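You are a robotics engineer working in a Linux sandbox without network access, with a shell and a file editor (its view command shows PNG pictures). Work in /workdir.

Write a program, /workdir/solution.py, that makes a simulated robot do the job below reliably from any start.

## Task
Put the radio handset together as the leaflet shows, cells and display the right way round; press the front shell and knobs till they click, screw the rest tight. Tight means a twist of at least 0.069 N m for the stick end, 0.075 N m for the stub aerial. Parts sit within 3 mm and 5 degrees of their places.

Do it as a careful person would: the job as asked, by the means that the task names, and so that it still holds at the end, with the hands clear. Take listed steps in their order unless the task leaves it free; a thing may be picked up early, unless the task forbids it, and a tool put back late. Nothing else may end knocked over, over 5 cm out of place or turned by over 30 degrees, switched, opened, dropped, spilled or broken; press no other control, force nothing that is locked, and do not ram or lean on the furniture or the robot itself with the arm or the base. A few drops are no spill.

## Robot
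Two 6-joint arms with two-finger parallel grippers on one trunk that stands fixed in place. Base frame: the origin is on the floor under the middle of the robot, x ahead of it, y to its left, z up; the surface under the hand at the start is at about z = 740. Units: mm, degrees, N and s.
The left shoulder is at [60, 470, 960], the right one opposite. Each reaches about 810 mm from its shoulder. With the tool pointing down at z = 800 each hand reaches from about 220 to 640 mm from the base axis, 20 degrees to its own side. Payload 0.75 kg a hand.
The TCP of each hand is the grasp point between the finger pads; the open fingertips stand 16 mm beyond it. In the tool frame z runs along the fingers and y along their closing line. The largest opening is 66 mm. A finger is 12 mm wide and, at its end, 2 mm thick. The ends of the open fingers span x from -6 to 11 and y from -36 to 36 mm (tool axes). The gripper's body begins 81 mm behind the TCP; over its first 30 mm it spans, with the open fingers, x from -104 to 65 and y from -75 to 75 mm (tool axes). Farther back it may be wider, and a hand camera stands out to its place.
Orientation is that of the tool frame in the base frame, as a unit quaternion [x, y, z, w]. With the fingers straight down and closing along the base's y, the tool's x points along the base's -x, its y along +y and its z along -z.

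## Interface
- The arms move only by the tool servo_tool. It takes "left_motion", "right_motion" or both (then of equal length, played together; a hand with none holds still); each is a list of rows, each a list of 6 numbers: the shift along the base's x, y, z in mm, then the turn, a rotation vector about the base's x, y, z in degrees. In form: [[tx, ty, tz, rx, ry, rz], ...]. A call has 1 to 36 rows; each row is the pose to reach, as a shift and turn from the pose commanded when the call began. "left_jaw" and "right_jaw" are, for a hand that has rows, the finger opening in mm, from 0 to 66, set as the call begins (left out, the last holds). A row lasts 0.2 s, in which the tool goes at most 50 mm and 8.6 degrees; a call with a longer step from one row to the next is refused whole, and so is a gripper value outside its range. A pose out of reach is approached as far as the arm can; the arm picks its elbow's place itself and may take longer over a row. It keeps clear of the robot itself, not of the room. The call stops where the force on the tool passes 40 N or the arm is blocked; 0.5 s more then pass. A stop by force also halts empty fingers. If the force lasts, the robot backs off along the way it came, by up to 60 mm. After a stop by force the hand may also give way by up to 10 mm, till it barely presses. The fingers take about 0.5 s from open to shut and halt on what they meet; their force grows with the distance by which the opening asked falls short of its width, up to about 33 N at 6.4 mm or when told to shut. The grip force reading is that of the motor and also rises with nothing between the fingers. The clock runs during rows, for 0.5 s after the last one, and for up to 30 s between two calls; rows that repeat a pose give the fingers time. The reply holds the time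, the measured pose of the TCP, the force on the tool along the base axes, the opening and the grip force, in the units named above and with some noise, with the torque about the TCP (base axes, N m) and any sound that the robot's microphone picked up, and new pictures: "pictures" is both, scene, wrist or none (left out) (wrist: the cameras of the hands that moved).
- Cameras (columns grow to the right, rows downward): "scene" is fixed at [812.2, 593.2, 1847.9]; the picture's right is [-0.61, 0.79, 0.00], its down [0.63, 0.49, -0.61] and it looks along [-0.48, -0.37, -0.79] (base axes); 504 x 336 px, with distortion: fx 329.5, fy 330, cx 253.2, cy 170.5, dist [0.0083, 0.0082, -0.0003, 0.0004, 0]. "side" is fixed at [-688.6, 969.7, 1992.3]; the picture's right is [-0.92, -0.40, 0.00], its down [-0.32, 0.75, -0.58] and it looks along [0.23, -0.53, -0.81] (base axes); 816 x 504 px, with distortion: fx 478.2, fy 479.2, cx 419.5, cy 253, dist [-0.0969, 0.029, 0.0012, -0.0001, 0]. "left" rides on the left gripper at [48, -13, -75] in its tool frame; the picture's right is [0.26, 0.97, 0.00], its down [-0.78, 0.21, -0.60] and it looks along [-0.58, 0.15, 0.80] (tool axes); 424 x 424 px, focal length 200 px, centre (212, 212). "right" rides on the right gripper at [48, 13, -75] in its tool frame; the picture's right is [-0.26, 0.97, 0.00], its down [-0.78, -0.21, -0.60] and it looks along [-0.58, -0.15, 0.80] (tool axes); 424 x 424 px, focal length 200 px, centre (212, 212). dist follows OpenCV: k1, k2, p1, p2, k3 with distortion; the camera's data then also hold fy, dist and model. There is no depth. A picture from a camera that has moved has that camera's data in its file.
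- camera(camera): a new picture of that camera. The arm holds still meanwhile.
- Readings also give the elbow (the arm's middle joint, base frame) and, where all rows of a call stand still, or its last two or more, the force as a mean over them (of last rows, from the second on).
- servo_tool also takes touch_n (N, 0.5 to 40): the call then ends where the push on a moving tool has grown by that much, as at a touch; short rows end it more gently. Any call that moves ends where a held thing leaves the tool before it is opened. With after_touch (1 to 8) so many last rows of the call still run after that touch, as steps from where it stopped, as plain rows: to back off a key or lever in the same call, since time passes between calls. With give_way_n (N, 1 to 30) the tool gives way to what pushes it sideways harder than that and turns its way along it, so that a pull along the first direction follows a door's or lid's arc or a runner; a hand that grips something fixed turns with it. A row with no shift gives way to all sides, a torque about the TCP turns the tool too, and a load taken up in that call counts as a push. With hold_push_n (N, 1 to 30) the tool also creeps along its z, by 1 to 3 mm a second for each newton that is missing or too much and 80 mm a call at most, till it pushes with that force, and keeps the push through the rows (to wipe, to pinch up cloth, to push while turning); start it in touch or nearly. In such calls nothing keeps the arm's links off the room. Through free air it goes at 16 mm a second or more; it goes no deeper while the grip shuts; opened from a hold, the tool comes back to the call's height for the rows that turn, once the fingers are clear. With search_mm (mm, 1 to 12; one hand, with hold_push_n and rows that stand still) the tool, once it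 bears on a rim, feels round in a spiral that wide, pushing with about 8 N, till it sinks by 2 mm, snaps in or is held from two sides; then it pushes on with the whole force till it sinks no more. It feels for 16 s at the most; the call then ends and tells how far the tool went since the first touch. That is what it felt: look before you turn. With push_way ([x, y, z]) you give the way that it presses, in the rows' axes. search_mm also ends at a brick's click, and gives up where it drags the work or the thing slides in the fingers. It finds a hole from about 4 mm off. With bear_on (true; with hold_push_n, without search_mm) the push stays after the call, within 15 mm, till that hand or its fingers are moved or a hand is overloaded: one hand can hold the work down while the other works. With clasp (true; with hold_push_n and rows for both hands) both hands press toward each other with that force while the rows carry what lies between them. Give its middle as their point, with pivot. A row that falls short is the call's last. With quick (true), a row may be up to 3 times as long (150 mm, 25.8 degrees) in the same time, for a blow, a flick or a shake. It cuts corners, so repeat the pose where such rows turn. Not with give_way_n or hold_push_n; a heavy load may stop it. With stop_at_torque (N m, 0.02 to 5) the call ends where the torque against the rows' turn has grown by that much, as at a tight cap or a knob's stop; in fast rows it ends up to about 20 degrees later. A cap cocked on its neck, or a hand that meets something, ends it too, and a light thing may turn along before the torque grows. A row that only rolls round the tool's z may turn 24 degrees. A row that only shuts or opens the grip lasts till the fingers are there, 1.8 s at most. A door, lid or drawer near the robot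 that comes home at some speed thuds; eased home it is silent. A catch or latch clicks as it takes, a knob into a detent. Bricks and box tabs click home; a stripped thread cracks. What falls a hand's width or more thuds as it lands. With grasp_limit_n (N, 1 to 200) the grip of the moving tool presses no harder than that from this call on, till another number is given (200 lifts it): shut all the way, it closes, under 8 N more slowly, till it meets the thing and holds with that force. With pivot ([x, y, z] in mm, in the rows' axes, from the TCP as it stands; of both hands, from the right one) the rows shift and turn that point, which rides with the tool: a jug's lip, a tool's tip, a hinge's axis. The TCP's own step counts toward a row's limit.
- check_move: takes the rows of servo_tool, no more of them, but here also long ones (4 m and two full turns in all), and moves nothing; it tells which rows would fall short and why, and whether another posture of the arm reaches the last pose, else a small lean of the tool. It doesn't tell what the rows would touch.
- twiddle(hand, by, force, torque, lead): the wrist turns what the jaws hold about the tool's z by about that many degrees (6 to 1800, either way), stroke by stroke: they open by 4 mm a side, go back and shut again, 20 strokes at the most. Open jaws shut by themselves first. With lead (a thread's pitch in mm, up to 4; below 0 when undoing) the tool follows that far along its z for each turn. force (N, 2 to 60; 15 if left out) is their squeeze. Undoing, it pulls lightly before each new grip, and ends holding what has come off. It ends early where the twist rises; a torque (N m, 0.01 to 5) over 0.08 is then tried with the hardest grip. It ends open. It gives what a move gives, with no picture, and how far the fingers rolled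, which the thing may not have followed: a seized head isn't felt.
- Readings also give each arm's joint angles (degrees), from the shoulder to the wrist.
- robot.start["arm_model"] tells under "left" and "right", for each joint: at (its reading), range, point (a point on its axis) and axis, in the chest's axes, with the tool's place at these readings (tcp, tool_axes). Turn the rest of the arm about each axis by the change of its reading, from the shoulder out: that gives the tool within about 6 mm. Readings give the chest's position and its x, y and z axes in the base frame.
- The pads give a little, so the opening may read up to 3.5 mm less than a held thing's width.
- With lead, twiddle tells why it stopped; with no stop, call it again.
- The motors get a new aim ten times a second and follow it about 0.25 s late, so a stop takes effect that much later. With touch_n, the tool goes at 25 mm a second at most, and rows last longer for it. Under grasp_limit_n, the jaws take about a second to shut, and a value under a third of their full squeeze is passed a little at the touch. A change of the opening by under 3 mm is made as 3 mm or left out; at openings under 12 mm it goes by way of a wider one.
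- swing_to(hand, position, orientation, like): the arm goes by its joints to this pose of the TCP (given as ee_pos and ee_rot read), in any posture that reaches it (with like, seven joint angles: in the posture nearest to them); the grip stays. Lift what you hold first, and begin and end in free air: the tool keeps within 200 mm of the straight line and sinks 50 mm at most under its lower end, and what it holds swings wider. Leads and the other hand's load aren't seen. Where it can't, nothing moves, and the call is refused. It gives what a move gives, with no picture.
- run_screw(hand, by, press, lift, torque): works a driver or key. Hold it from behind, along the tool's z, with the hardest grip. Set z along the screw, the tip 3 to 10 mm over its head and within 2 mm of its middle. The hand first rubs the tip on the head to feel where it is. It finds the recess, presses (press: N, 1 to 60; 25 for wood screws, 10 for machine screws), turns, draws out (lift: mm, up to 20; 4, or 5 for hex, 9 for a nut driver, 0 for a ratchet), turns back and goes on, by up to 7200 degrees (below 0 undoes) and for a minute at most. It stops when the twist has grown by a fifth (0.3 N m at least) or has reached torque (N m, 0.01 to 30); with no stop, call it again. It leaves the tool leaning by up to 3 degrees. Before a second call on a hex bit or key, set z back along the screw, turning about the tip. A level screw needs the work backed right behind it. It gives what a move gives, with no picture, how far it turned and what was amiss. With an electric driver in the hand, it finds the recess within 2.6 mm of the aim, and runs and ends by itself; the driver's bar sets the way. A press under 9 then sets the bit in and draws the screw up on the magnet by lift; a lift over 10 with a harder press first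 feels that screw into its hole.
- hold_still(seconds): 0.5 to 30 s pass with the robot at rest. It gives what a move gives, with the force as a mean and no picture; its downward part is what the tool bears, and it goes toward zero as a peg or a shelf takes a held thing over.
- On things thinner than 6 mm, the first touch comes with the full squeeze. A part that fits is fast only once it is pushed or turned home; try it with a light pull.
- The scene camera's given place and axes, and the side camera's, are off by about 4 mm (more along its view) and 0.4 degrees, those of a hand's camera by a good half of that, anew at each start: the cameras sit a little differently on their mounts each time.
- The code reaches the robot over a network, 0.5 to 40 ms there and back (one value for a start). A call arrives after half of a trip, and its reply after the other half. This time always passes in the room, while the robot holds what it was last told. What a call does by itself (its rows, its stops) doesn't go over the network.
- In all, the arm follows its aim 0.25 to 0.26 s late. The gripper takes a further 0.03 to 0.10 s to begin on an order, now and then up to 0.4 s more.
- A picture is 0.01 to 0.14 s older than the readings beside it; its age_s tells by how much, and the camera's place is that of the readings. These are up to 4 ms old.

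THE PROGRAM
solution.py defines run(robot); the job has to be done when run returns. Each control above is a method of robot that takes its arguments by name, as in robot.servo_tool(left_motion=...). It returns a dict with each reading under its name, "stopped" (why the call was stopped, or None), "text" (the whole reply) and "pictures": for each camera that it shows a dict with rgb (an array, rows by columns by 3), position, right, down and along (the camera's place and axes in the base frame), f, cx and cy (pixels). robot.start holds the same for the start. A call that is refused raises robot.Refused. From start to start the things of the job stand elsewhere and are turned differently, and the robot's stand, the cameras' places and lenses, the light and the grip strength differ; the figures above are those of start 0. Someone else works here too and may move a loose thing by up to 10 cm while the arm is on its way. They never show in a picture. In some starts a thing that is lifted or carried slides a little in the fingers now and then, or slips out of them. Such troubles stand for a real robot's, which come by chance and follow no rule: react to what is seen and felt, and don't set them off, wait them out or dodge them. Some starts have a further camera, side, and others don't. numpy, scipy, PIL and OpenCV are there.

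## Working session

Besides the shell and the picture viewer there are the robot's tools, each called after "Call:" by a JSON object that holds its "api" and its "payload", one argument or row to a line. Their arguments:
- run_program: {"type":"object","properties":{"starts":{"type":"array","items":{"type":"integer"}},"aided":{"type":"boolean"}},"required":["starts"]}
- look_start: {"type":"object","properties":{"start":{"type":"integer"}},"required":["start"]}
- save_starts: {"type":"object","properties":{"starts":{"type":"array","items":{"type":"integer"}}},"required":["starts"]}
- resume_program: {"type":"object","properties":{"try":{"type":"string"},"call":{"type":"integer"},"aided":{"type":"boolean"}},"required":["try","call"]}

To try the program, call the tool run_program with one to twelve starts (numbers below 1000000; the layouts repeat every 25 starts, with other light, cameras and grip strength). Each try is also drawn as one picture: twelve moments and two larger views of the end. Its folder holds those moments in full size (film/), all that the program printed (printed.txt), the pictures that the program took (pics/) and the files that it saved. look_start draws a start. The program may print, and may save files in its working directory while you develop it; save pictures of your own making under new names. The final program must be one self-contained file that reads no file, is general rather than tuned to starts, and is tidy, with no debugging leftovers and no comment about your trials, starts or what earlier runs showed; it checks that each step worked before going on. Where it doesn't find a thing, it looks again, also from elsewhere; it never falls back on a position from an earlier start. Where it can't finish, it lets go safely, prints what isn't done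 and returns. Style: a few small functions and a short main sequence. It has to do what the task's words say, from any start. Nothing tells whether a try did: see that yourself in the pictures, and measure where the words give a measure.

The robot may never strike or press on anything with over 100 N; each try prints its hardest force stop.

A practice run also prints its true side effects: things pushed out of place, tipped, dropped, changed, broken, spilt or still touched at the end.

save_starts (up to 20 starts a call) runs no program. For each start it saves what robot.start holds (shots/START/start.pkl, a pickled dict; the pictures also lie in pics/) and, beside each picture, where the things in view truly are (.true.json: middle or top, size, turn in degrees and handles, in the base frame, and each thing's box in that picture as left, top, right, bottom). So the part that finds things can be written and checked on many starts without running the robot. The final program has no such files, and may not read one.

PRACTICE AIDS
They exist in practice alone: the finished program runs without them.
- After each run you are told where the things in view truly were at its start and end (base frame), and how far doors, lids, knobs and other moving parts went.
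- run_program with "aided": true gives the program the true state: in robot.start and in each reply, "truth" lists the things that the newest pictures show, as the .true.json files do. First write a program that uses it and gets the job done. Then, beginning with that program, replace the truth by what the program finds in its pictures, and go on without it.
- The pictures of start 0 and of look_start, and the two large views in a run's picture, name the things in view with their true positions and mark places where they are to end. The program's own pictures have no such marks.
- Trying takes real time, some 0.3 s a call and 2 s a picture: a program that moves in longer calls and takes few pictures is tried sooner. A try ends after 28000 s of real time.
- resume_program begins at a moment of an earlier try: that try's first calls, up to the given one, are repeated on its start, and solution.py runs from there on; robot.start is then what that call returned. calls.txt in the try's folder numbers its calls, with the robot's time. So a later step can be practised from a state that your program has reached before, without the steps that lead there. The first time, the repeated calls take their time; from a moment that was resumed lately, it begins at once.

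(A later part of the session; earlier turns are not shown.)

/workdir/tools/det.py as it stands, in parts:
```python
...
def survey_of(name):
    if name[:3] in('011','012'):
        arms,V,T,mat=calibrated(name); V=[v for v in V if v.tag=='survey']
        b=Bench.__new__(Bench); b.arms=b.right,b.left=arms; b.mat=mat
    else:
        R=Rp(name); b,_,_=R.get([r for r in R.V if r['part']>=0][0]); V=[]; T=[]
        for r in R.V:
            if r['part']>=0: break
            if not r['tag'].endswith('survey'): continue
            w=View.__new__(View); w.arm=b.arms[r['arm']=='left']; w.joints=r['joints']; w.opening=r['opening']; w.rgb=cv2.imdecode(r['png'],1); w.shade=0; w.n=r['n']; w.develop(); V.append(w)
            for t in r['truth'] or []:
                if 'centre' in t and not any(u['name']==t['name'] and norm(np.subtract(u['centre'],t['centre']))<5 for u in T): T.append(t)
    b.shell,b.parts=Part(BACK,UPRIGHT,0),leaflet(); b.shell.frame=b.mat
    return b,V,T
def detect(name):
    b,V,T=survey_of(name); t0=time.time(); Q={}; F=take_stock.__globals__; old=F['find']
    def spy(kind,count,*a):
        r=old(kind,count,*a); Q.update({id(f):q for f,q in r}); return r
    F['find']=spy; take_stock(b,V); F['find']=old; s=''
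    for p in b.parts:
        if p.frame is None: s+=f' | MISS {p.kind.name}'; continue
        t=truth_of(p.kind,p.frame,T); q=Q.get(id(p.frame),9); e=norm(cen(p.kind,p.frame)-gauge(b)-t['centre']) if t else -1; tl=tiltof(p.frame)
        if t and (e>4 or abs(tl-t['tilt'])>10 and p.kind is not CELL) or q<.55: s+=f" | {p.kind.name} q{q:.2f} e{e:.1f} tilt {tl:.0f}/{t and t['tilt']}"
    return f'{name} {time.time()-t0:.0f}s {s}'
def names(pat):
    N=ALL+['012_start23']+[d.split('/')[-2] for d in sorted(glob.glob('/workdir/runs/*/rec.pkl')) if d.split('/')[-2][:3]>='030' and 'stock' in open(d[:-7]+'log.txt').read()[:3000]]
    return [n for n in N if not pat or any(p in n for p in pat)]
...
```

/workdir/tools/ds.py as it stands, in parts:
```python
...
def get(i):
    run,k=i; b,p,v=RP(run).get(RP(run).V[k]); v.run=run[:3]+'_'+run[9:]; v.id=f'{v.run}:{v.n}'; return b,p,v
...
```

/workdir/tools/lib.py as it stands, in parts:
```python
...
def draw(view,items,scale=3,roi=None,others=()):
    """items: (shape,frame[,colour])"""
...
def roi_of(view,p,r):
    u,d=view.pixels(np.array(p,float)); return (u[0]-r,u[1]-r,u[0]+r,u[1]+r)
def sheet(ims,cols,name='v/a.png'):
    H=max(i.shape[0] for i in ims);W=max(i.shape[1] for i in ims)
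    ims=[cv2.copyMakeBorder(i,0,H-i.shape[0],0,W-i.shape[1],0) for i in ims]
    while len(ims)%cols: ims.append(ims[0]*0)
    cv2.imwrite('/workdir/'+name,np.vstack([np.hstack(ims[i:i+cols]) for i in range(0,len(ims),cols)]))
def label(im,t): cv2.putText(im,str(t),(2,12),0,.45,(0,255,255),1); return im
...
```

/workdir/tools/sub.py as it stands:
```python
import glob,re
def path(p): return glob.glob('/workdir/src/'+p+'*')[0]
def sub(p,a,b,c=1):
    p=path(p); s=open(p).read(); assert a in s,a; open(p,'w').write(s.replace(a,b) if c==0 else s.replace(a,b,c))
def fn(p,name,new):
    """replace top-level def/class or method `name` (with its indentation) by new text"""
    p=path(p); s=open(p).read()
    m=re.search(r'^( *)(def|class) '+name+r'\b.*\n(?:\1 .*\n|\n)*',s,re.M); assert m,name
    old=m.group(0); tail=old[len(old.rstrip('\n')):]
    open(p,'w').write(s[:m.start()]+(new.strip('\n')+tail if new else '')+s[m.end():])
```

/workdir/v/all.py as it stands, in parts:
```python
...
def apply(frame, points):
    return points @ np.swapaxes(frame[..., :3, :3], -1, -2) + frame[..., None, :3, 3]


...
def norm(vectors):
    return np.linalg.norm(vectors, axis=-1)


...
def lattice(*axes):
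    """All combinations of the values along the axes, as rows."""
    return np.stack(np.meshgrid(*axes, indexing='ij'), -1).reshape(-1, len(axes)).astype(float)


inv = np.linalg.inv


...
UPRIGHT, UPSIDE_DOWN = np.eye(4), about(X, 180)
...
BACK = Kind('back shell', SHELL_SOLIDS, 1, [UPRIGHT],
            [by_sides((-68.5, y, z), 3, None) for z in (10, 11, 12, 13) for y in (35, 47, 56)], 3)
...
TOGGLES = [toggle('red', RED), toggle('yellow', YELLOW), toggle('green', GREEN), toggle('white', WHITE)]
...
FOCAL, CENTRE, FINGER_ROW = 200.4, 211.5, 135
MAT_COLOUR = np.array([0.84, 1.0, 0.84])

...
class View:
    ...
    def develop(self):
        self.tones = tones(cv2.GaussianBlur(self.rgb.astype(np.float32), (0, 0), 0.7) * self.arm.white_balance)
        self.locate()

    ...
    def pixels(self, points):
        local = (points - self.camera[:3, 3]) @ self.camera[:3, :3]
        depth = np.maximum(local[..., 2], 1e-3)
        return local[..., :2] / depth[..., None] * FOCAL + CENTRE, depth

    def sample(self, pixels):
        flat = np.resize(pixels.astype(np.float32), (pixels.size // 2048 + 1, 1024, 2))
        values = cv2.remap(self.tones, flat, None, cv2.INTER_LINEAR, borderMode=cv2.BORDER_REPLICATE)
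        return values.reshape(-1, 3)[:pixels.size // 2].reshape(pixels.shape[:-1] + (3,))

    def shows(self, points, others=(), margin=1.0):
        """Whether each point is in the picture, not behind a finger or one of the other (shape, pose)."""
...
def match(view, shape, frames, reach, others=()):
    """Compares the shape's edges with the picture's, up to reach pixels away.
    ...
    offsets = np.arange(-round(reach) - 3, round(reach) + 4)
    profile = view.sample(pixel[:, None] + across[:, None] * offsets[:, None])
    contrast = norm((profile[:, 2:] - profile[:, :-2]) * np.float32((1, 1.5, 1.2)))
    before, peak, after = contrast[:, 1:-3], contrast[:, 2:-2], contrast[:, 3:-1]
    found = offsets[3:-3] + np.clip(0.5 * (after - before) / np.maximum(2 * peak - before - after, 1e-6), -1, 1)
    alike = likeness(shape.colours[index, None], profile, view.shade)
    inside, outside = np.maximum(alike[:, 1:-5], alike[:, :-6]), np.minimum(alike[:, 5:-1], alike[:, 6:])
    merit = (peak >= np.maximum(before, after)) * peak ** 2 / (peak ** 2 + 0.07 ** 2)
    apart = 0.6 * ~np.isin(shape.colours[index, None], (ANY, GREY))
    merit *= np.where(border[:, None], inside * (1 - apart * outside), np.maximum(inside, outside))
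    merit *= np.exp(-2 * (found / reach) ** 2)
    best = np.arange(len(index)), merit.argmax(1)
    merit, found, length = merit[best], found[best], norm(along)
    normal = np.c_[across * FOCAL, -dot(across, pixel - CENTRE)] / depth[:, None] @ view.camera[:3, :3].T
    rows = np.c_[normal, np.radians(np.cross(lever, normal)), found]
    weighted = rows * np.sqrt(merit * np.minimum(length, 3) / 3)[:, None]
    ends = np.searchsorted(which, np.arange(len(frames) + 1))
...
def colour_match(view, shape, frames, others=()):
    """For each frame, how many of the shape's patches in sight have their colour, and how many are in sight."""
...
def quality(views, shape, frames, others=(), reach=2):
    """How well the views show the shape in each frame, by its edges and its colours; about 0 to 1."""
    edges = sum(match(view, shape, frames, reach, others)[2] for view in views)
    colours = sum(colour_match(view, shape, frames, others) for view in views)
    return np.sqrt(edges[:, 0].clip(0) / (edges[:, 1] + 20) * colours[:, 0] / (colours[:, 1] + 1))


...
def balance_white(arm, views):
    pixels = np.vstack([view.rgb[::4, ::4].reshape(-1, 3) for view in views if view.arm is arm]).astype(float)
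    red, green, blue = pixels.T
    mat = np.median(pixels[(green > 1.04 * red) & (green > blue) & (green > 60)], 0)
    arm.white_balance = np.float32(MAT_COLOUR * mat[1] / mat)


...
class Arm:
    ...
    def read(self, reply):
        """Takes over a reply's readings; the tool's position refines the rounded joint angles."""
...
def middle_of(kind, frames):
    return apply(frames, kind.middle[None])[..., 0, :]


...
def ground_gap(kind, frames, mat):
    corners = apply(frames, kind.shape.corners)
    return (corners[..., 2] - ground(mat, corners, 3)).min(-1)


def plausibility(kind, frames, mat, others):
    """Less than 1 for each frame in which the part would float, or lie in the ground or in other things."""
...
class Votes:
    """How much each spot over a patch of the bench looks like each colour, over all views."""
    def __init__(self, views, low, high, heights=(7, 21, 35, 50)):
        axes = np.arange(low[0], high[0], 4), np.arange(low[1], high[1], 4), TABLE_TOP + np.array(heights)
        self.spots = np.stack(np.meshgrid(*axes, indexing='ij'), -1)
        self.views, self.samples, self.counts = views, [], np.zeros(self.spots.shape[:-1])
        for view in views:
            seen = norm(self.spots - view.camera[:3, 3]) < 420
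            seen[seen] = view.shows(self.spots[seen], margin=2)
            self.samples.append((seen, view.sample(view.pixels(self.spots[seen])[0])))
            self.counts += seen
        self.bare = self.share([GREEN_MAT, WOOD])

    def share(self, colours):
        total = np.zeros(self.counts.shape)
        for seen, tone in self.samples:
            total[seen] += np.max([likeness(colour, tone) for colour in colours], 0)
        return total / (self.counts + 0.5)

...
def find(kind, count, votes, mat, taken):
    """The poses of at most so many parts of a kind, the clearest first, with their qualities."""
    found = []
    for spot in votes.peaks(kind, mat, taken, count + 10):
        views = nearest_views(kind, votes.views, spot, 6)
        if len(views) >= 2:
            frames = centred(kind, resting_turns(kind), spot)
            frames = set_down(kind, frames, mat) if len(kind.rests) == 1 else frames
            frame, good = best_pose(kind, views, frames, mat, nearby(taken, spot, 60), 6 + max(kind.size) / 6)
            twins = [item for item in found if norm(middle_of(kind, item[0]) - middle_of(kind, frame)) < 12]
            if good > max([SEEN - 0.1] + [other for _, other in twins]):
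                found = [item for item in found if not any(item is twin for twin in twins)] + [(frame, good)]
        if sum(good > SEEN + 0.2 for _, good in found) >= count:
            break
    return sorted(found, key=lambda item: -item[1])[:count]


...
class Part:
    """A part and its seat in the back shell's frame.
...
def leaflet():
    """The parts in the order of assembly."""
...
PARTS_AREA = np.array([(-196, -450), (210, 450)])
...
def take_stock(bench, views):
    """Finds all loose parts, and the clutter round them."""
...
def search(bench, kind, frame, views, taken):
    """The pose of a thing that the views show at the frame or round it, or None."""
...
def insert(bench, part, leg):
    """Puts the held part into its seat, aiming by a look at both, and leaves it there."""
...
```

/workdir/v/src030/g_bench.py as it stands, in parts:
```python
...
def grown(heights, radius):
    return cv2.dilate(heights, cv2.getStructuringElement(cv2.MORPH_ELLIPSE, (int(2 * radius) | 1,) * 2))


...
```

```bash
cd /workdir && cat > tools/t11.py <<'E'
from det import *
ims=[]
for name in ('030_start210','030_start219'):
    b,V,T=survey_of(name); F=take_stock.__globals__; old=F['best_pose']; L=[]
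    def spy(kind,views,frames,mat,others,reach):
        r=old(kind,views,frames,mat,others,reach)
        if kind is TOGGLES[3]: print(middle_of(kind,frames[0]).round(),middle_of(kind,r[0]).round(),round(r[1],2),len(views)); L.append((r[1],r[0],views,others))
        return r
    F['best_pose']=spy; take_stock(b,V); F['best_pose']=old
    q,f,W,others=max(L,key=lambda x:x[0]); k=TOGGLES[3]
    print([t['centre'] for t in T if 'toggle' in t['name']],plausibility(k,f[None],b.mat,others),ground_gap(k,f,b.mat))
    for w in W: ims.append(label(draw(w,[(k.shape,f)],3,roi_of(w,middle_of(k,f),40),others),w.n)); print(match(w,k.shape,f[None],2,others)[2],colour_match(w,k.shape,f[None],others),end='')
    while len(ims)%6: ims.append(ims[0]*0)
sheet(ims,6)
E
cd tools; python t11.py
```

```text
[ 329. -280.  761.] [ 328. -283.  753.] 0.6 5
[ 425. -340.  761.] [ 431. -338.  767.] 0.28 5
[641. 300. 747.] [642. 297. 746.] 0.19 6
[ 441. -240.  761.] [ 443. -240.  767.] 0.13 6
[645. 280. 747.] [642. 266. 746.] 0.67 6
[[347.0, -140.0, 764.0], [407.0, -407.0, 764.0], [375.0, -244.0, 778.0], [325.0, -283.0, 764.0]] [1.] -0.6131396005962415
[[0 0]] [[0. 0.]][[0 0]] [[0. 0.]][[0 0]] [[0. 0.]][[0 0]] [[0. 0.]][[0 0]] [[0. 0.]][[33.39 36.34]] [[3. 3.]][771. -14. 747.] [773. -18. 749.] 0.55 6
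[ 463. -358.  761.] [ 464. -359.  767.] 0.25 5
[771. -50. 761.] [777. -50. 751.] 0.51 5
[771. -86. 775.] [781. -90. 757.] 0.54 5
[759.  70. 747.] [760.  63. 750.] 0.55 6
[ 699. -474.  761.] [ 698. -473.  753.] 0.55 4
[ 771. -122.  790.] [ 771. -112.  789.] 0.3 4
[771.   6. 747.] [770.  10. 748.] 0.61 6
[755.  38. 761.] [760.  42. 753.] 0.5 5
[ 771. -242.  790.] [ 776. -243.  787.] 0.24 5
[751. -22. 790.] [754. -20. 780.] 0.26 5
[[399.0, -64.0, 764.0], [431.0, -217.0, 778.0], [386.0, -290.0, 764.0], [694.0, -473.0, 764.0]] [1.] -2.1662540677458537
[[27.51 93.39]] [[33.41 38.  ]][[29.36 87.14]] [[54.63 60.  ]][[27.61 53.62]] [[36.48 39.  ]][[28.73 53.49]] [[27.57 29.  ]][[23.94 48.02]] [[37.92 38.  ]][[16.58 33.1 ]] [[27.03 28.  ]]
```

View /workdir/v/a.png

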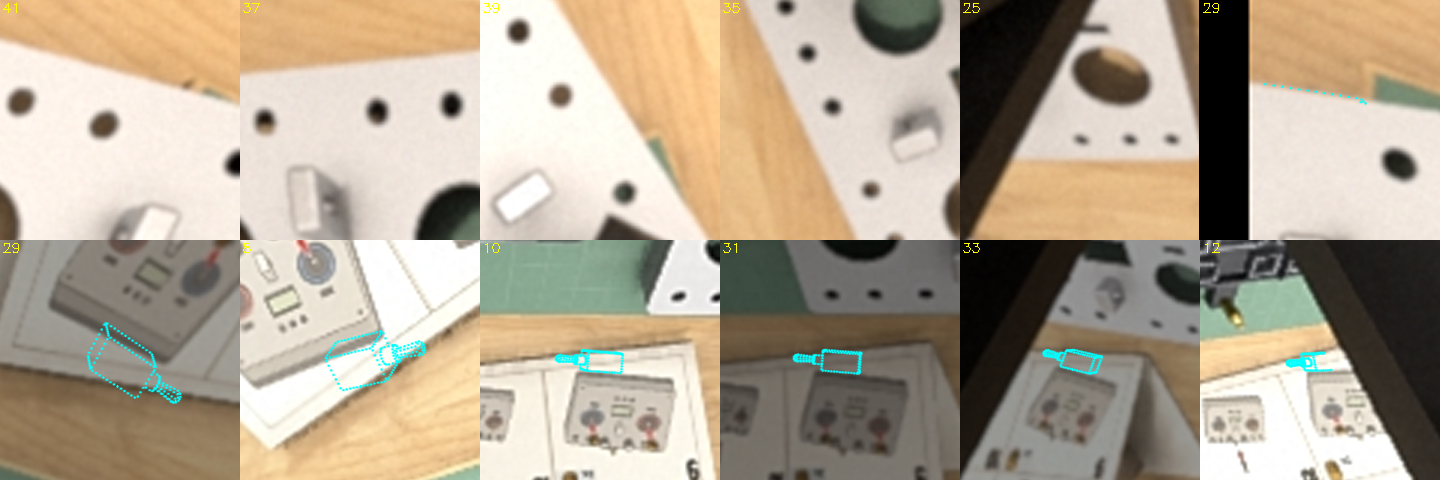

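```bash
cd /workdir && cat > tools/t11.py <<'E'
from det import *
for name in names([]):
    b,V,T=survey_of(name); s=name[-3:]
    for arm in b.arms:
        L=[]
        for view in V:
            if view.arm is arm:
                P=apply(b.mat,lattice(np.arange(-140,141,10),np.arange(-310,311,10),0)); P=P[view.shows(P)]
                if len(P)>100: L.append(np.percentile(np.exp(view.sample(view.pixels(P)[0])[:,0])-20,60))
        s+=' | %3d %3d %3d'%tuple(np.percentile(L,[0,50,100]))
    print(s)
E
cd tools; python t11.py
```

```text
100 | 131 161 173 | 121 143 200
101 | 122 134 145 | 118 135 215
102 | 113 130 148 | 120 136 150
103 | 108 149 161 | 121 135 198
104 | 125 134 144 | 119 134 202
105 | 107 144 158 | 139 161 241
106 | 112 124 134 | 104 111 176
107 | 115 133 147 | 114 130 158
108 | 112 126 148 | 124 145 161
109 | 134 145 157 | 131 142 182
110 | 139 145 165 | 134 146 158
111 | 123 133 154 | 127 137 213
t23 | 103 114 128 | 119 136 191
201 | 161 192 209 |  99 131 176
202 | 103 136 146 | 108 137 159
203 | 130 155 165 | 127 155 173
204 | 136 144 154 | 112 123 200
207 | 110 125 136 | 117 138 177
210 | 143 152 168 | 123 140 149
213 | 128 138 145 |  96 126 188
219 | 138 163 185 |  65  88 142
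```

```bash
cd /workdir && python - <<'E'
import sys; sys.path.insert(0,'tools')
from sub import *
sub('c',"MAT_COLOUR = np.array([0.84, 1.0, 0.84])","MAT_COLOUR = np.array([124, 148, 124])")
sub('d',"np.float32(MAT_COLOUR * mat[1] / mat)","np.float32(MAT_COLOUR / mat)")
sub('d',"(green > 60)","(green > 40)")
sub('c',"apart = 0.6 *","apart = 0.8 *")
sub('c',"(colours[:, 1] + 1))","(colours[:, 1] + 3))")
s=open('tools/det.py').read()
s=s.replace("    b.shell,b.parts=Part(BACK,UPRIGHT,0),leaflet(); b.shell.frame=b.mat\n","    for a in b.arms: balance_white(a,V)\n    for v in V: v.develop()\n    b.shell,b.parts=Part(BACK,UPRIGHT,0),leaflet(); b.shell.frame=b.mat\n")
s=s.replace("or q<.55","or q<.5").replace("    return f'{name} {time.time()-t0:.0f}s {s}'","    return f'{name[-3:]} w{Q.get(id(b.parts[7].frame),0):.2f} g{b.left.white_balance[1]:.2f}{s}'")
open('tools/det.py','w').write(s)
E
cd tools; time python det.py
```

```text
100 w0.86 g0.97
101 w0.64 g1.01
102 w0.86 g1.02 | display q0.69 e0.5 tilt 180/90
103 w0.64 g0.99
104 w0.86 g1.03
105 w0.87 g0.91
106 w0.78 g1.25 | stick end q0.82 e1.4 tilt 74/90
107 w0.77 g1.10
108 w0.85 g1.10
109 w0.77 g0.94
110 w0.58 g0.93
111 w0.88 g1.00
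t23 w0.63 g1.01
201 w0.73 g1.16 | stick end q0.48 e0.4 tilt 90/90
202 w0.84 g1.06 | display q0.70 e0.5 tilt 180/90
203 w0.62 g0.93
204 w0.81 g1.10
207 w0.75 g1.06
210 w0.61 g1.00
213 w0.59 g1.13
219 w0.57 g1.80 | white toggle q0.57 e372.4 tilt 89/0
real	3m49.937s
user	7m11.941s
sys	0m2.496s
```

```bash
cd /workdir && python - <<'E'
import sys; sys.path.insert(0,'tools')
from sub import *
sub('f','''        self.bare = self.share([GREEN_MAT, WOOD])
''','''        self.bare = self.share([GREEN_MAT, WOOD])
        covered = (self.bare[..., :2].max(-1) < 0.25).astype(np.float32)
        self.cluttered = self.spots[grown(-grown(-covered, 10), 11) > 0][:, 0, :2]
''')
sub('f','''            twins = [''','''            if kind.shape.radius < 100 and (norm(votes.cluttered - middle_of(kind, frame)[:2]) < 3).any():
                good *= 0.75
            twins = [''')
s=open('src/g_bench.py').read()
import re
g=re.search(r'def grown.*\n.*\n\n\n',s).group(0)
open('src/g_bench.py','w').write(s.replace(g,''))
sub('a','inv = np.linalg.inv\n',g+'inv = np.linalg.inv\n')
E
cat > tools/t11.py <<'E'
from det import *
ims=[]
for name in ('030_start210','030_start219','030_start201','030_start204'):
    b,V,T=survey_of(name); v=Votes(V,*b.mat[:2,3]+PARTS_AREA)
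    im=cv2.cvtColor((v.bare[...,:2].max(-1)*255).astype(np.uint8),cv2.COLOR_GRAY2BGR)
    i=((v.cluttered-v.spots[0,0,0,:2])/4).round().astype(int); im[i[:,0],i[:,1],2]=200
    ims.append(cv2.resize(im,None,fx=3,fy=3,interpolation=0))
sheet(ims,2)
E
cd tools; python t11.py; python det.py 219 210 201
```

```text
201 w0.73 g1.16 | stick end q0.48 e0.4 tilt 90/90
210 w0.61 g1.00
219 w0.57 g1.80 | white toggle q0.57 e372.4 tilt 89/0
```

View /workdir/v/a.png

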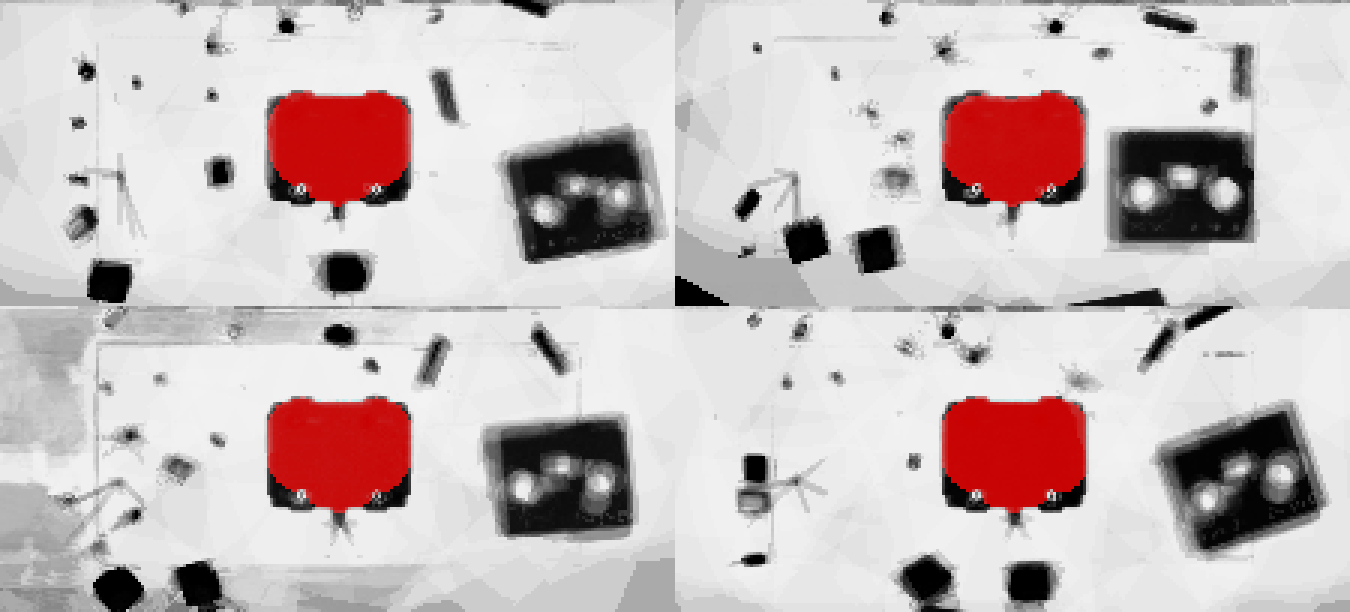

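```bash
cd /workdir; wc -l src/*.py; cat src/a_geometry.py; cat src/e_arm.py
```

```text
  202 src/a_geometry.py
  143 src/b_models.py
  152 src/c_vision.py
   40 src/d_calibration.py
  163 src/e_arm.py
  188 src/f_finding.py
  129 src/g_bench.py
  163 src/h_planning.py
  227 src/i_watching.py
  263 src/j_handling.py
 1670 total
"""Assembles the radio handset with two soft arms and their hand cameras.

Lengths are in mm, angles in degrees, and a pose is a 4 x 4 matrix in the base frame.
"""
import collections
import contextlib
import itertools

import cv2
import numpy as np
from scipy.spatial import ConvexHull
from scipy.spatial.transform import Rotation

TABLE_TOP, MAT_TOP = 740.0, 754.0
X, Y, Z = np.eye(3)


# ---------------------------------------------------------------- geometry

def pose(position=(0, 0, 0), turn=(0, 0, 0)):
    """A pose from a position and a rotation vector; either may be a stack."""
    position, turn = np.broadcast_arrays(np.asarray(position, float), np.asarray(turn, float))
    out = np.zeros(turn.shape[:-1] + (4, 4))
    rotations = Rotation.from_rotvec(np.radians(turn.reshape(-1, 3))).as_matrix()
    out[..., :3, :3] = rotations.reshape(turn.shape[:-1] + (3, 3))
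    out[..., :3, 3], out[..., 3, 3] = position, 1
    return out


def about(axis, angle):
    return pose(turn=np.multiply.outer(angle, axis))


def apply(frame, points):
    return points @ np.swapaxes(frame[..., :3, :3], -1, -2) + frame[..., None, :3, 3]


def nudged(frame, step):
    """The frame shifted along the base axes and turned about its own origin."""
    step = np.asarray(step, float)
    out = pose(turn=step[..., 3:]) @ frame
    out[..., :3, 3] = frame[..., :3, 3] + step[..., :3]
    return out


def nudged_about(point, frame, step):
    return pose(point + step[..., :3], step[..., 3:]) @ pose(-point) @ frame


def shifted(frame, shift):
    return pose(shift) @ frame


def raised(frame, height):
    return shifted(frame, np.multiply.outer(height, Z))


def step_between(start, end):
    """The inverse of nudged."""
    turn = end[..., :3, :3] @ np.swapaxes(start[..., :3, :3], -1, -2)
    vector = np.degrees(Rotation.from_matrix(turn.reshape(-1, 3, 3)).as_rotvec())
    return np.concatenate([end[..., :3, 3] - start[..., :3, 3], vector.reshape(turn.shape[:-1])], -1)


def norm(vectors):
    return np.linalg.norm(vectors, axis=-1)


def unit(vectors):
    return vectors / (norm(vectors)[..., None] + 1e-12)


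def dot(a, b):
    return np.einsum('...i,...i->...', a, b)


def lattice(*axes):
    """All combinations of the values along the axes, as rows."""
    return np.stack(np.meshgrid(*axes, indexing='ij'), -1).reshape(-1, len(axes)).astype(float)


def grown(heights, radius):
    return cv2.dilate(heights, cv2.getStructuringElement(cv2.MORPH_ELLIPSE, (int(2 * radius) | 1,) * 2))


inv = np.linalg.inv


def box(colour, size, heights, at=(0, 0)):
    corners = itertools.product((-size[0] / 2, size[0] / 2), (-size[1] / 2, size[1] / 2), heights)
    return colour, np.array(list(corners)) + (*at, 0)


def rod(colour, width, heights, at=(0, 0), sides=16):
    """An upright cylinder, or a cone where width is given for each height."""
    angles = np.arange(sides) * 2 * np.pi / sides
    radii = np.broadcast_to(width, len(heights)) / (1 + np.cos(np.pi / sides))
    return colour, np.array([(at[0] + r * np.cos(a), at[1] + r * np.sin(a), z)
                             for r, z in zip(radii, heights) for a in angles])


def spread_over(hull, spacing):
    """Evenly spread points on a hull's faces, with their normals."""
    a, b, c = np.swapaxes(hull.points[hull.simplices], 0, 1)
    count = int(hull.area / spacing ** 2) + 1
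    faces = np.searchsorted(np.cumsum(norm(np.cross(b - a, c - a))), (np.arange(count) + 0.5) / count * 2 * hull.area)
    u, v = np.sort(np.outer((0.7549, 0.5698), np.arange(count) + 1) % 1, axis=0)[..., None]
    return zip(a[faces] * u + b[faces] * (v - u) + c[faces] * (1 - v), hull.equations[faces, :3])


class Shape:
    """Convex solids, each with a colour, with points along their edges and patches on their faces."""

    def __init__(self, solids, spacing=2.0):
        self.solids, self.spacing = solids, spacing
        self.corners = np.vstack([corners for _, corners in solids])
        self.radius = norm(self.corners).max()
        planes, samples, patches = [], [], []
        for colour, corners in solids:
            hull = ConvexHull(corners)
            planes.append(np.unique(hull.equations.round(4), axis=0))
            patches += [(*patch, colour) for patch in spread_over(hull, 2 * spacing)]
            for face, neighbours in enumerate(hull.neighbors):
                for k, other in enumerate(neighbours):
                    normals = hull.equations[[face, other], :3]
                    if other > face and dot(*normals) < 0.9999:
                        a, b = corners[np.delete(hull.simplices[face], k)]
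                        count = max(1, round(norm(b - a) / spacing))
                        samples += [(a + (b - a) * (i + 0.5) / count, (b - a) / count, normals,
                                     corners.mean(0), colour) for i in range(count)]
        self.points, self.tangents, self.normals, self.middles, self.colours = map(np.array, zip(*samples))
        self.sharp = dot(self.normals[:, 0], self.normals[:, 1]) < 0.8
        self.first_plane = np.cumsum([0] + [len(p) for p in planes[:-1]])
        self.planes = np.vstack(planes).T.astype(np.float32)
        points, normals, colours = map(np.array, zip(*patches))
        bare = self.distance(points + 0.1 * normals) > 0
        self.patches = points[bare], normals[bare], colours[bare]

    def heights(self, points):
        return points.astype(np.float32) @ self.planes[:3] + self.planes[3]

    def distance(self, points):
        """How far each point lies outside the shape; never more than the true distance."""
        return np.maximum.reduceat(self.heights(points), self.first_plane, -1).min(-1)

    def hides(self, eye, points, margin=-0.25):
        """Whether the shape, grown by the margin, stands between the eye and each point."""
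        start, end = self.heights(eye) - margin, self.heights(points) - margin
        with np.errstate(all='ignore'):
            crossing = start / (start - end)
        enters = np.maximum.reduceat(np.where(start > 0, np.where(end > 0, 2, crossing), 0), self.first_plane, -1)
        leaves = np.minimum.reduceat(np.where(end > 0, crossing, 1), self.first_plane, -1)
        return (enters < leaves).any(-1)


# ---------------------------------------------------------------- kinematics

UPPER_ARM, UPPER_ARM_BEND, FOREARM, HAND = 305.84, 11.23, 300.05, 199.8


def shoulder(side):
    """side is 1 for the right arm and -1 for the left."""
    return np.array([60.0, -470.0 * side, 960.0])


def forward(side, joints):
    waist, lift, elbow, twist, wrist, roll = np.moveaxis(joints, -1, 0)
    links = [(Z * side, waist, 0), (Y, lift + UPPER_ARM_BEND, UPPER_ARM), (Y, elbow - UPPER_ARM_BEND, FOREARM),
             (Z * side, twist, 0), (Y, wrist, HAND), (Z * side, roll, 0)]
    frame = pose(shoulder(side))
    for axis, angle, length in links:
        frame = frame @ about(axis, angle)
        frame[..., :3, 3] += frame[..., :3, 2] * length
    return frame


def inverse(side, tool):
    """Joint angles for a tool pose; out of reach, the elbow comes out straight."""
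    reach = tool[..., :3, 3] - tool[..., :3, 2] * HAND - shoulder(side)
    span = norm(reach)

    def corner(near, far):
        return np.degrees(np.arccos(np.clip((near ** 2 + span ** 2 - far ** 2) / (2 * near * span), -1, 1)))

    waist = np.degrees(np.arctan2(reach[..., 1], reach[..., 0]))
    slope = np.degrees(np.arccos(reach[..., 2] / span))
    lift, forearm = slope - corner(UPPER_ARM, FOREARM) - UPPER_ARM_BEND, slope + corner(FOREARM, UPPER_ARM)
    rest = about(Y, -forearm) @ about(Z, -waist) @ tool
    twist, roll = np.arctan2(rest[..., 1, 2], rest[..., 0, 2]), np.arctan2(rest[..., 2, 1], -rest[..., 2, 0])
    wrist = np.degrees(np.arccos(np.clip(rest[..., 2, 2], -1, 1)))
    return np.stack([side * waist, lift, forearm - lift, side * np.degrees(twist), wrist, side * np.degrees(roll)], -1)


def jacobian(side, joints):
    return step_between(forward(side, joints), forward(side, joints + np.eye(6) * 0.01)).T / 0.01


def camera_mount(side):
    mount = pose((47.7, 12.65 * side, -75))
    return mount @ about(Z, -90 + 14.85 * side) @ about(X, 36.67) @ about(Z, 180)


# ---------------------------------------------------------------- arms

ROWS_PER_CALL, LONGEST_SPAN = 36, 590
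STIFFNESS = np.array([0.75, 4.6, 5.0, 0.17, 0.65, 0.17])  # N m per degree
STILL = np.array([0.02, 0.02, 0.025, 0.06, 0.06, 0.15])


class Mishap(Exception):
    """A step did not go as planned."""


class Arm:
    """One arm. Its joints trail their aims by a lag that depends on the way they last moved."""

    def __init__(self, robot, name):
        self.robot, self.name, self.side = robot, name, 1 if name == 'right' else -1
        self.errors, self.white_balance = np.zeros(18), np.ones(3, np.float32)
        self.lag_rising = np.array([-0.18, 0.25, -0.1, -0.1, -0.3, -0.25])
        self.lag_falling = np.array([0.15, 2.55, 0.7, 0.17, 0.22, 0.15])
        self.held, self.taken_at, self.clicks, self.aim_known = None, None, 0, False
        self.read(robot.start)
        self.aim = self.joints

    def read(self, reply):
        """Takes over a reply's readings; the tool's position refines the rounded joint angles."""
        joints = np.delete(reply[self.name + '_joint angles'], 2).astype(float)
        slopes = jacobian(self.side, joints)[:3]
        miss = reply[self.name + '_ee_pos'] - forward(self.side, joints)[:3, 3]
        self.joints = joints + slopes.T @ np.linalg.solve(slopes @ slopes.T + 20 * np.eye(3), miss)
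        self.opening = reply[self.name + '_gripper_width']
        self.twist = reply[self.name + '_wrist_torque'][2]
        self.clicks += any(sound in str(reply.get('heard')) for sound in ('snap', 'click'))
        self.reply = reply

    def call(self, control, aim, **arguments):
        try:
            self.read(getattr(self.robot, control)(**arguments))
        except self.robot.Refused as refusal:
            raise Mishap(refusal) from refusal
        self.aim = aim
        if self.reply['stopped']:
            self.aim, self.aim_known = self.resting_aim(), False
            raise Mishap(self.reply['stopped'])

    def base(self, errors):
        return pose(shoulder(self.side) + errors[..., 12:15], errors[..., 15:]) @ pose(-shoulder(self.side))

    def true_pose(self, joints, errors=None):
        errors = self.errors if errors is None else errors
        return self.base(errors) @ forward(self.side, joints + errors[..., :6])

    def mount(self, errors=None):
        return nudged(camera_mount(self.side), (self.errors if errors is None else errors)[..., 6:12])

    @property
    def tool(self):
        return self.true_pose(self.joints)

    def joints_for(self, tool):
        return inverse(self.side, inv(self.base(self.errors)) @ tool) - self.errors[:6]

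    def strain(self, tools):
        """A cost for each tool pose that grows toward the limits of the joints, and is infinite beyond."""
        waist, lift, elbow, twist, wrist, roll = np.moveaxis(self.joints_for(tools), -1, 0)
        margins = np.stack([100 - abs(waist), (69.5 - lift) * 2, lift + 45, elbow - 20, 140 - elbow, (125 - abs(twist)) / 2,
                            wrist - 14, 123 - wrist, (168 - abs(roll)) / 2])
        return np.where(margins.min(0) < 0, np.inf, (np.maximum(0, 1 - margins / 15) ** 2).sum(0))

    def within_reach(self, tool):
        """The pose, drawn toward the shoulder if it lies too far out."""
        wrist = tool[:3, 3] - tool[:3, 2] * HAND - shoulder(self.side)
        excess = norm(wrist[:2]) - np.sqrt(LONGEST_SPAN ** 2 - wrist[2] ** 2)
        return shifted(tool, -max(0, excess) * unit(wrist * (1, 1, 0)))

    def send(self, aims, opening=None, **options):
        """Plays joint aims as rows, with more rows between those that lie too far apart."""
        aims = np.vstack([self.aim, aims])
        poses = forward(self.side, aims)
        steps = step_between(poses[:-1], poses[1:])
        counts = np.maximum(norm(steps[:, :3]) / 40, norm(steps[:, 3:]) / 7).astype(int) + 1
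        aims = np.vstack([np.linspace(a, b, n + 1)[1:] for a, b, n in zip(aims, aims[1:], counts)])
        if opening is not None:
            options[self.name + '_jaw'] = float(opening)
        for chunk in np.array_split(aims, (len(aims) - 1) // ROWS_PER_CALL + 1):
            rows = step_between(forward(self.side, self.aim), forward(self.side, chunk))
            self.call('servo_tool', chunk[-1], **{self.name + '_motion': rows.tolist()}, **options)

    def lags(self, joints):
        """The lags of rising and of falling joints; the shoulder's grow with the reach."""
        sag = np.eye(6)[1] * (norm((forward(self.side, joints)[:3, 3] - shoulder(self.side))[:2]) / 450 - 1)
        return self.lag_rising + 0.6 * sag, self.lag_falling + 1.9 * sag

    def follow(self, path, learn=0.2, **options):
        """Leads the joints along a path, taking up their play first and at each reversal."""
        path = np.vstack([self.joints, path])
        idle = np.ptp(path, axis=0) < STILL
        path[:, idle] = self.joints[idle]
        lag, way, aims = self.joints - self.aim, np.zeros(6), []
        for start, end in zip(path, path[1:]):
            way = np.where(abs(end - start) * len(path) > STILL, np.sign(end - start), way)
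            lag = np.select([way > 0, way < 0], self.lags(end), lag)
            aims += [end - lag] if aims else [start - lag, end - lag]
        self.send(aims + aims[-1:], **options)
        miss = np.clip(self.joints - path[-1], -1, 1) * learn
        self.lag_rising += miss * (way > 0)
        self.lag_falling += miss * (way < 0)

    def line(self, start, end, pace):
        """The joint angles along a straight line, pace mm apart."""
        step = step_between(start, end)
        count = int(max(norm(step[:3]), 5 * norm(step[3:])) / pace) + 1
        return self.joints_for(nudged(start, np.linspace(0 * step, step, count + 1)[1:]))

    def move(self, target, pace=15, **options):
        self.follow(self.line(self.tool, target, pace), **options)

    def bear_down(self, target, force):
        """Aims past the target by as much as each joint gives under a vertical force, so that the push is straight."""
        joints = self.joints_for(target)
        way = -jacobian(self.side, joints)[2] * np.degrees(1) / 1000
        lag = np.where(way > 0.05, self.lag_rising, (self.lag_rising + self.lag_falling) / 2)
        aim = joints - lag + way * force / STIFFNESS
        self.send(np.linspace(self.aim, aim, 4)[[1, 2, 3, 3, 3]])

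    def resting_aim(self):
        """The aim at which friction keeps every joint where it is, whatever the hand lets go of."""
        return self.joints - np.mean(self.lags(self.joints), 0)

    def relax(self):
        self.send([self.resting_aim()] * 2)

    @property
    def rolled(self):
        return self.aim[5] * self.side

    def roll(self, angle, **options):
        """Turns the last joint alone; the angle grows the way that a screw goes in."""
        self.send([np.r_[self.aim[:5], angle * self.side]], **options)

    def miss(self, target):
        return norm(step_between(self.tool @ pose(Z * FINGERTIP), target @ pose(Z * FINGERTIP)) * (1, 1, 0.5, 1, 1, 1))

    def settle(self, target, tolerance, **options):
        for _ in range(6):
            if self.miss(target) < tolerance:
                break
            self.move(target, **options)

    def swing(self, target):
        """Goes through free air by the joints; this also sets the aim anew."""
        aim = self.joints_for(target) - (0, 1, 0.4, 0, 0, 0)
        tool = forward(self.side, aim)
        self.call('swing_to', aim, hand=self.name, position=tool[:3, 3].tolist(), like=np.insert(aim, 2, 0).tolist(),
                  orientation=Rotation.from_matrix(tool[:3, :3]).as_quat().tolist())
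        self.aim_known = True

    def grip(self, opening):
        self.send([self.aim] * 4, opening)

    def look(self, shade=0):
        return View(self, self.robot.camera(camera=self.name)['pictures'][self.name]['rgb'], shade)
```

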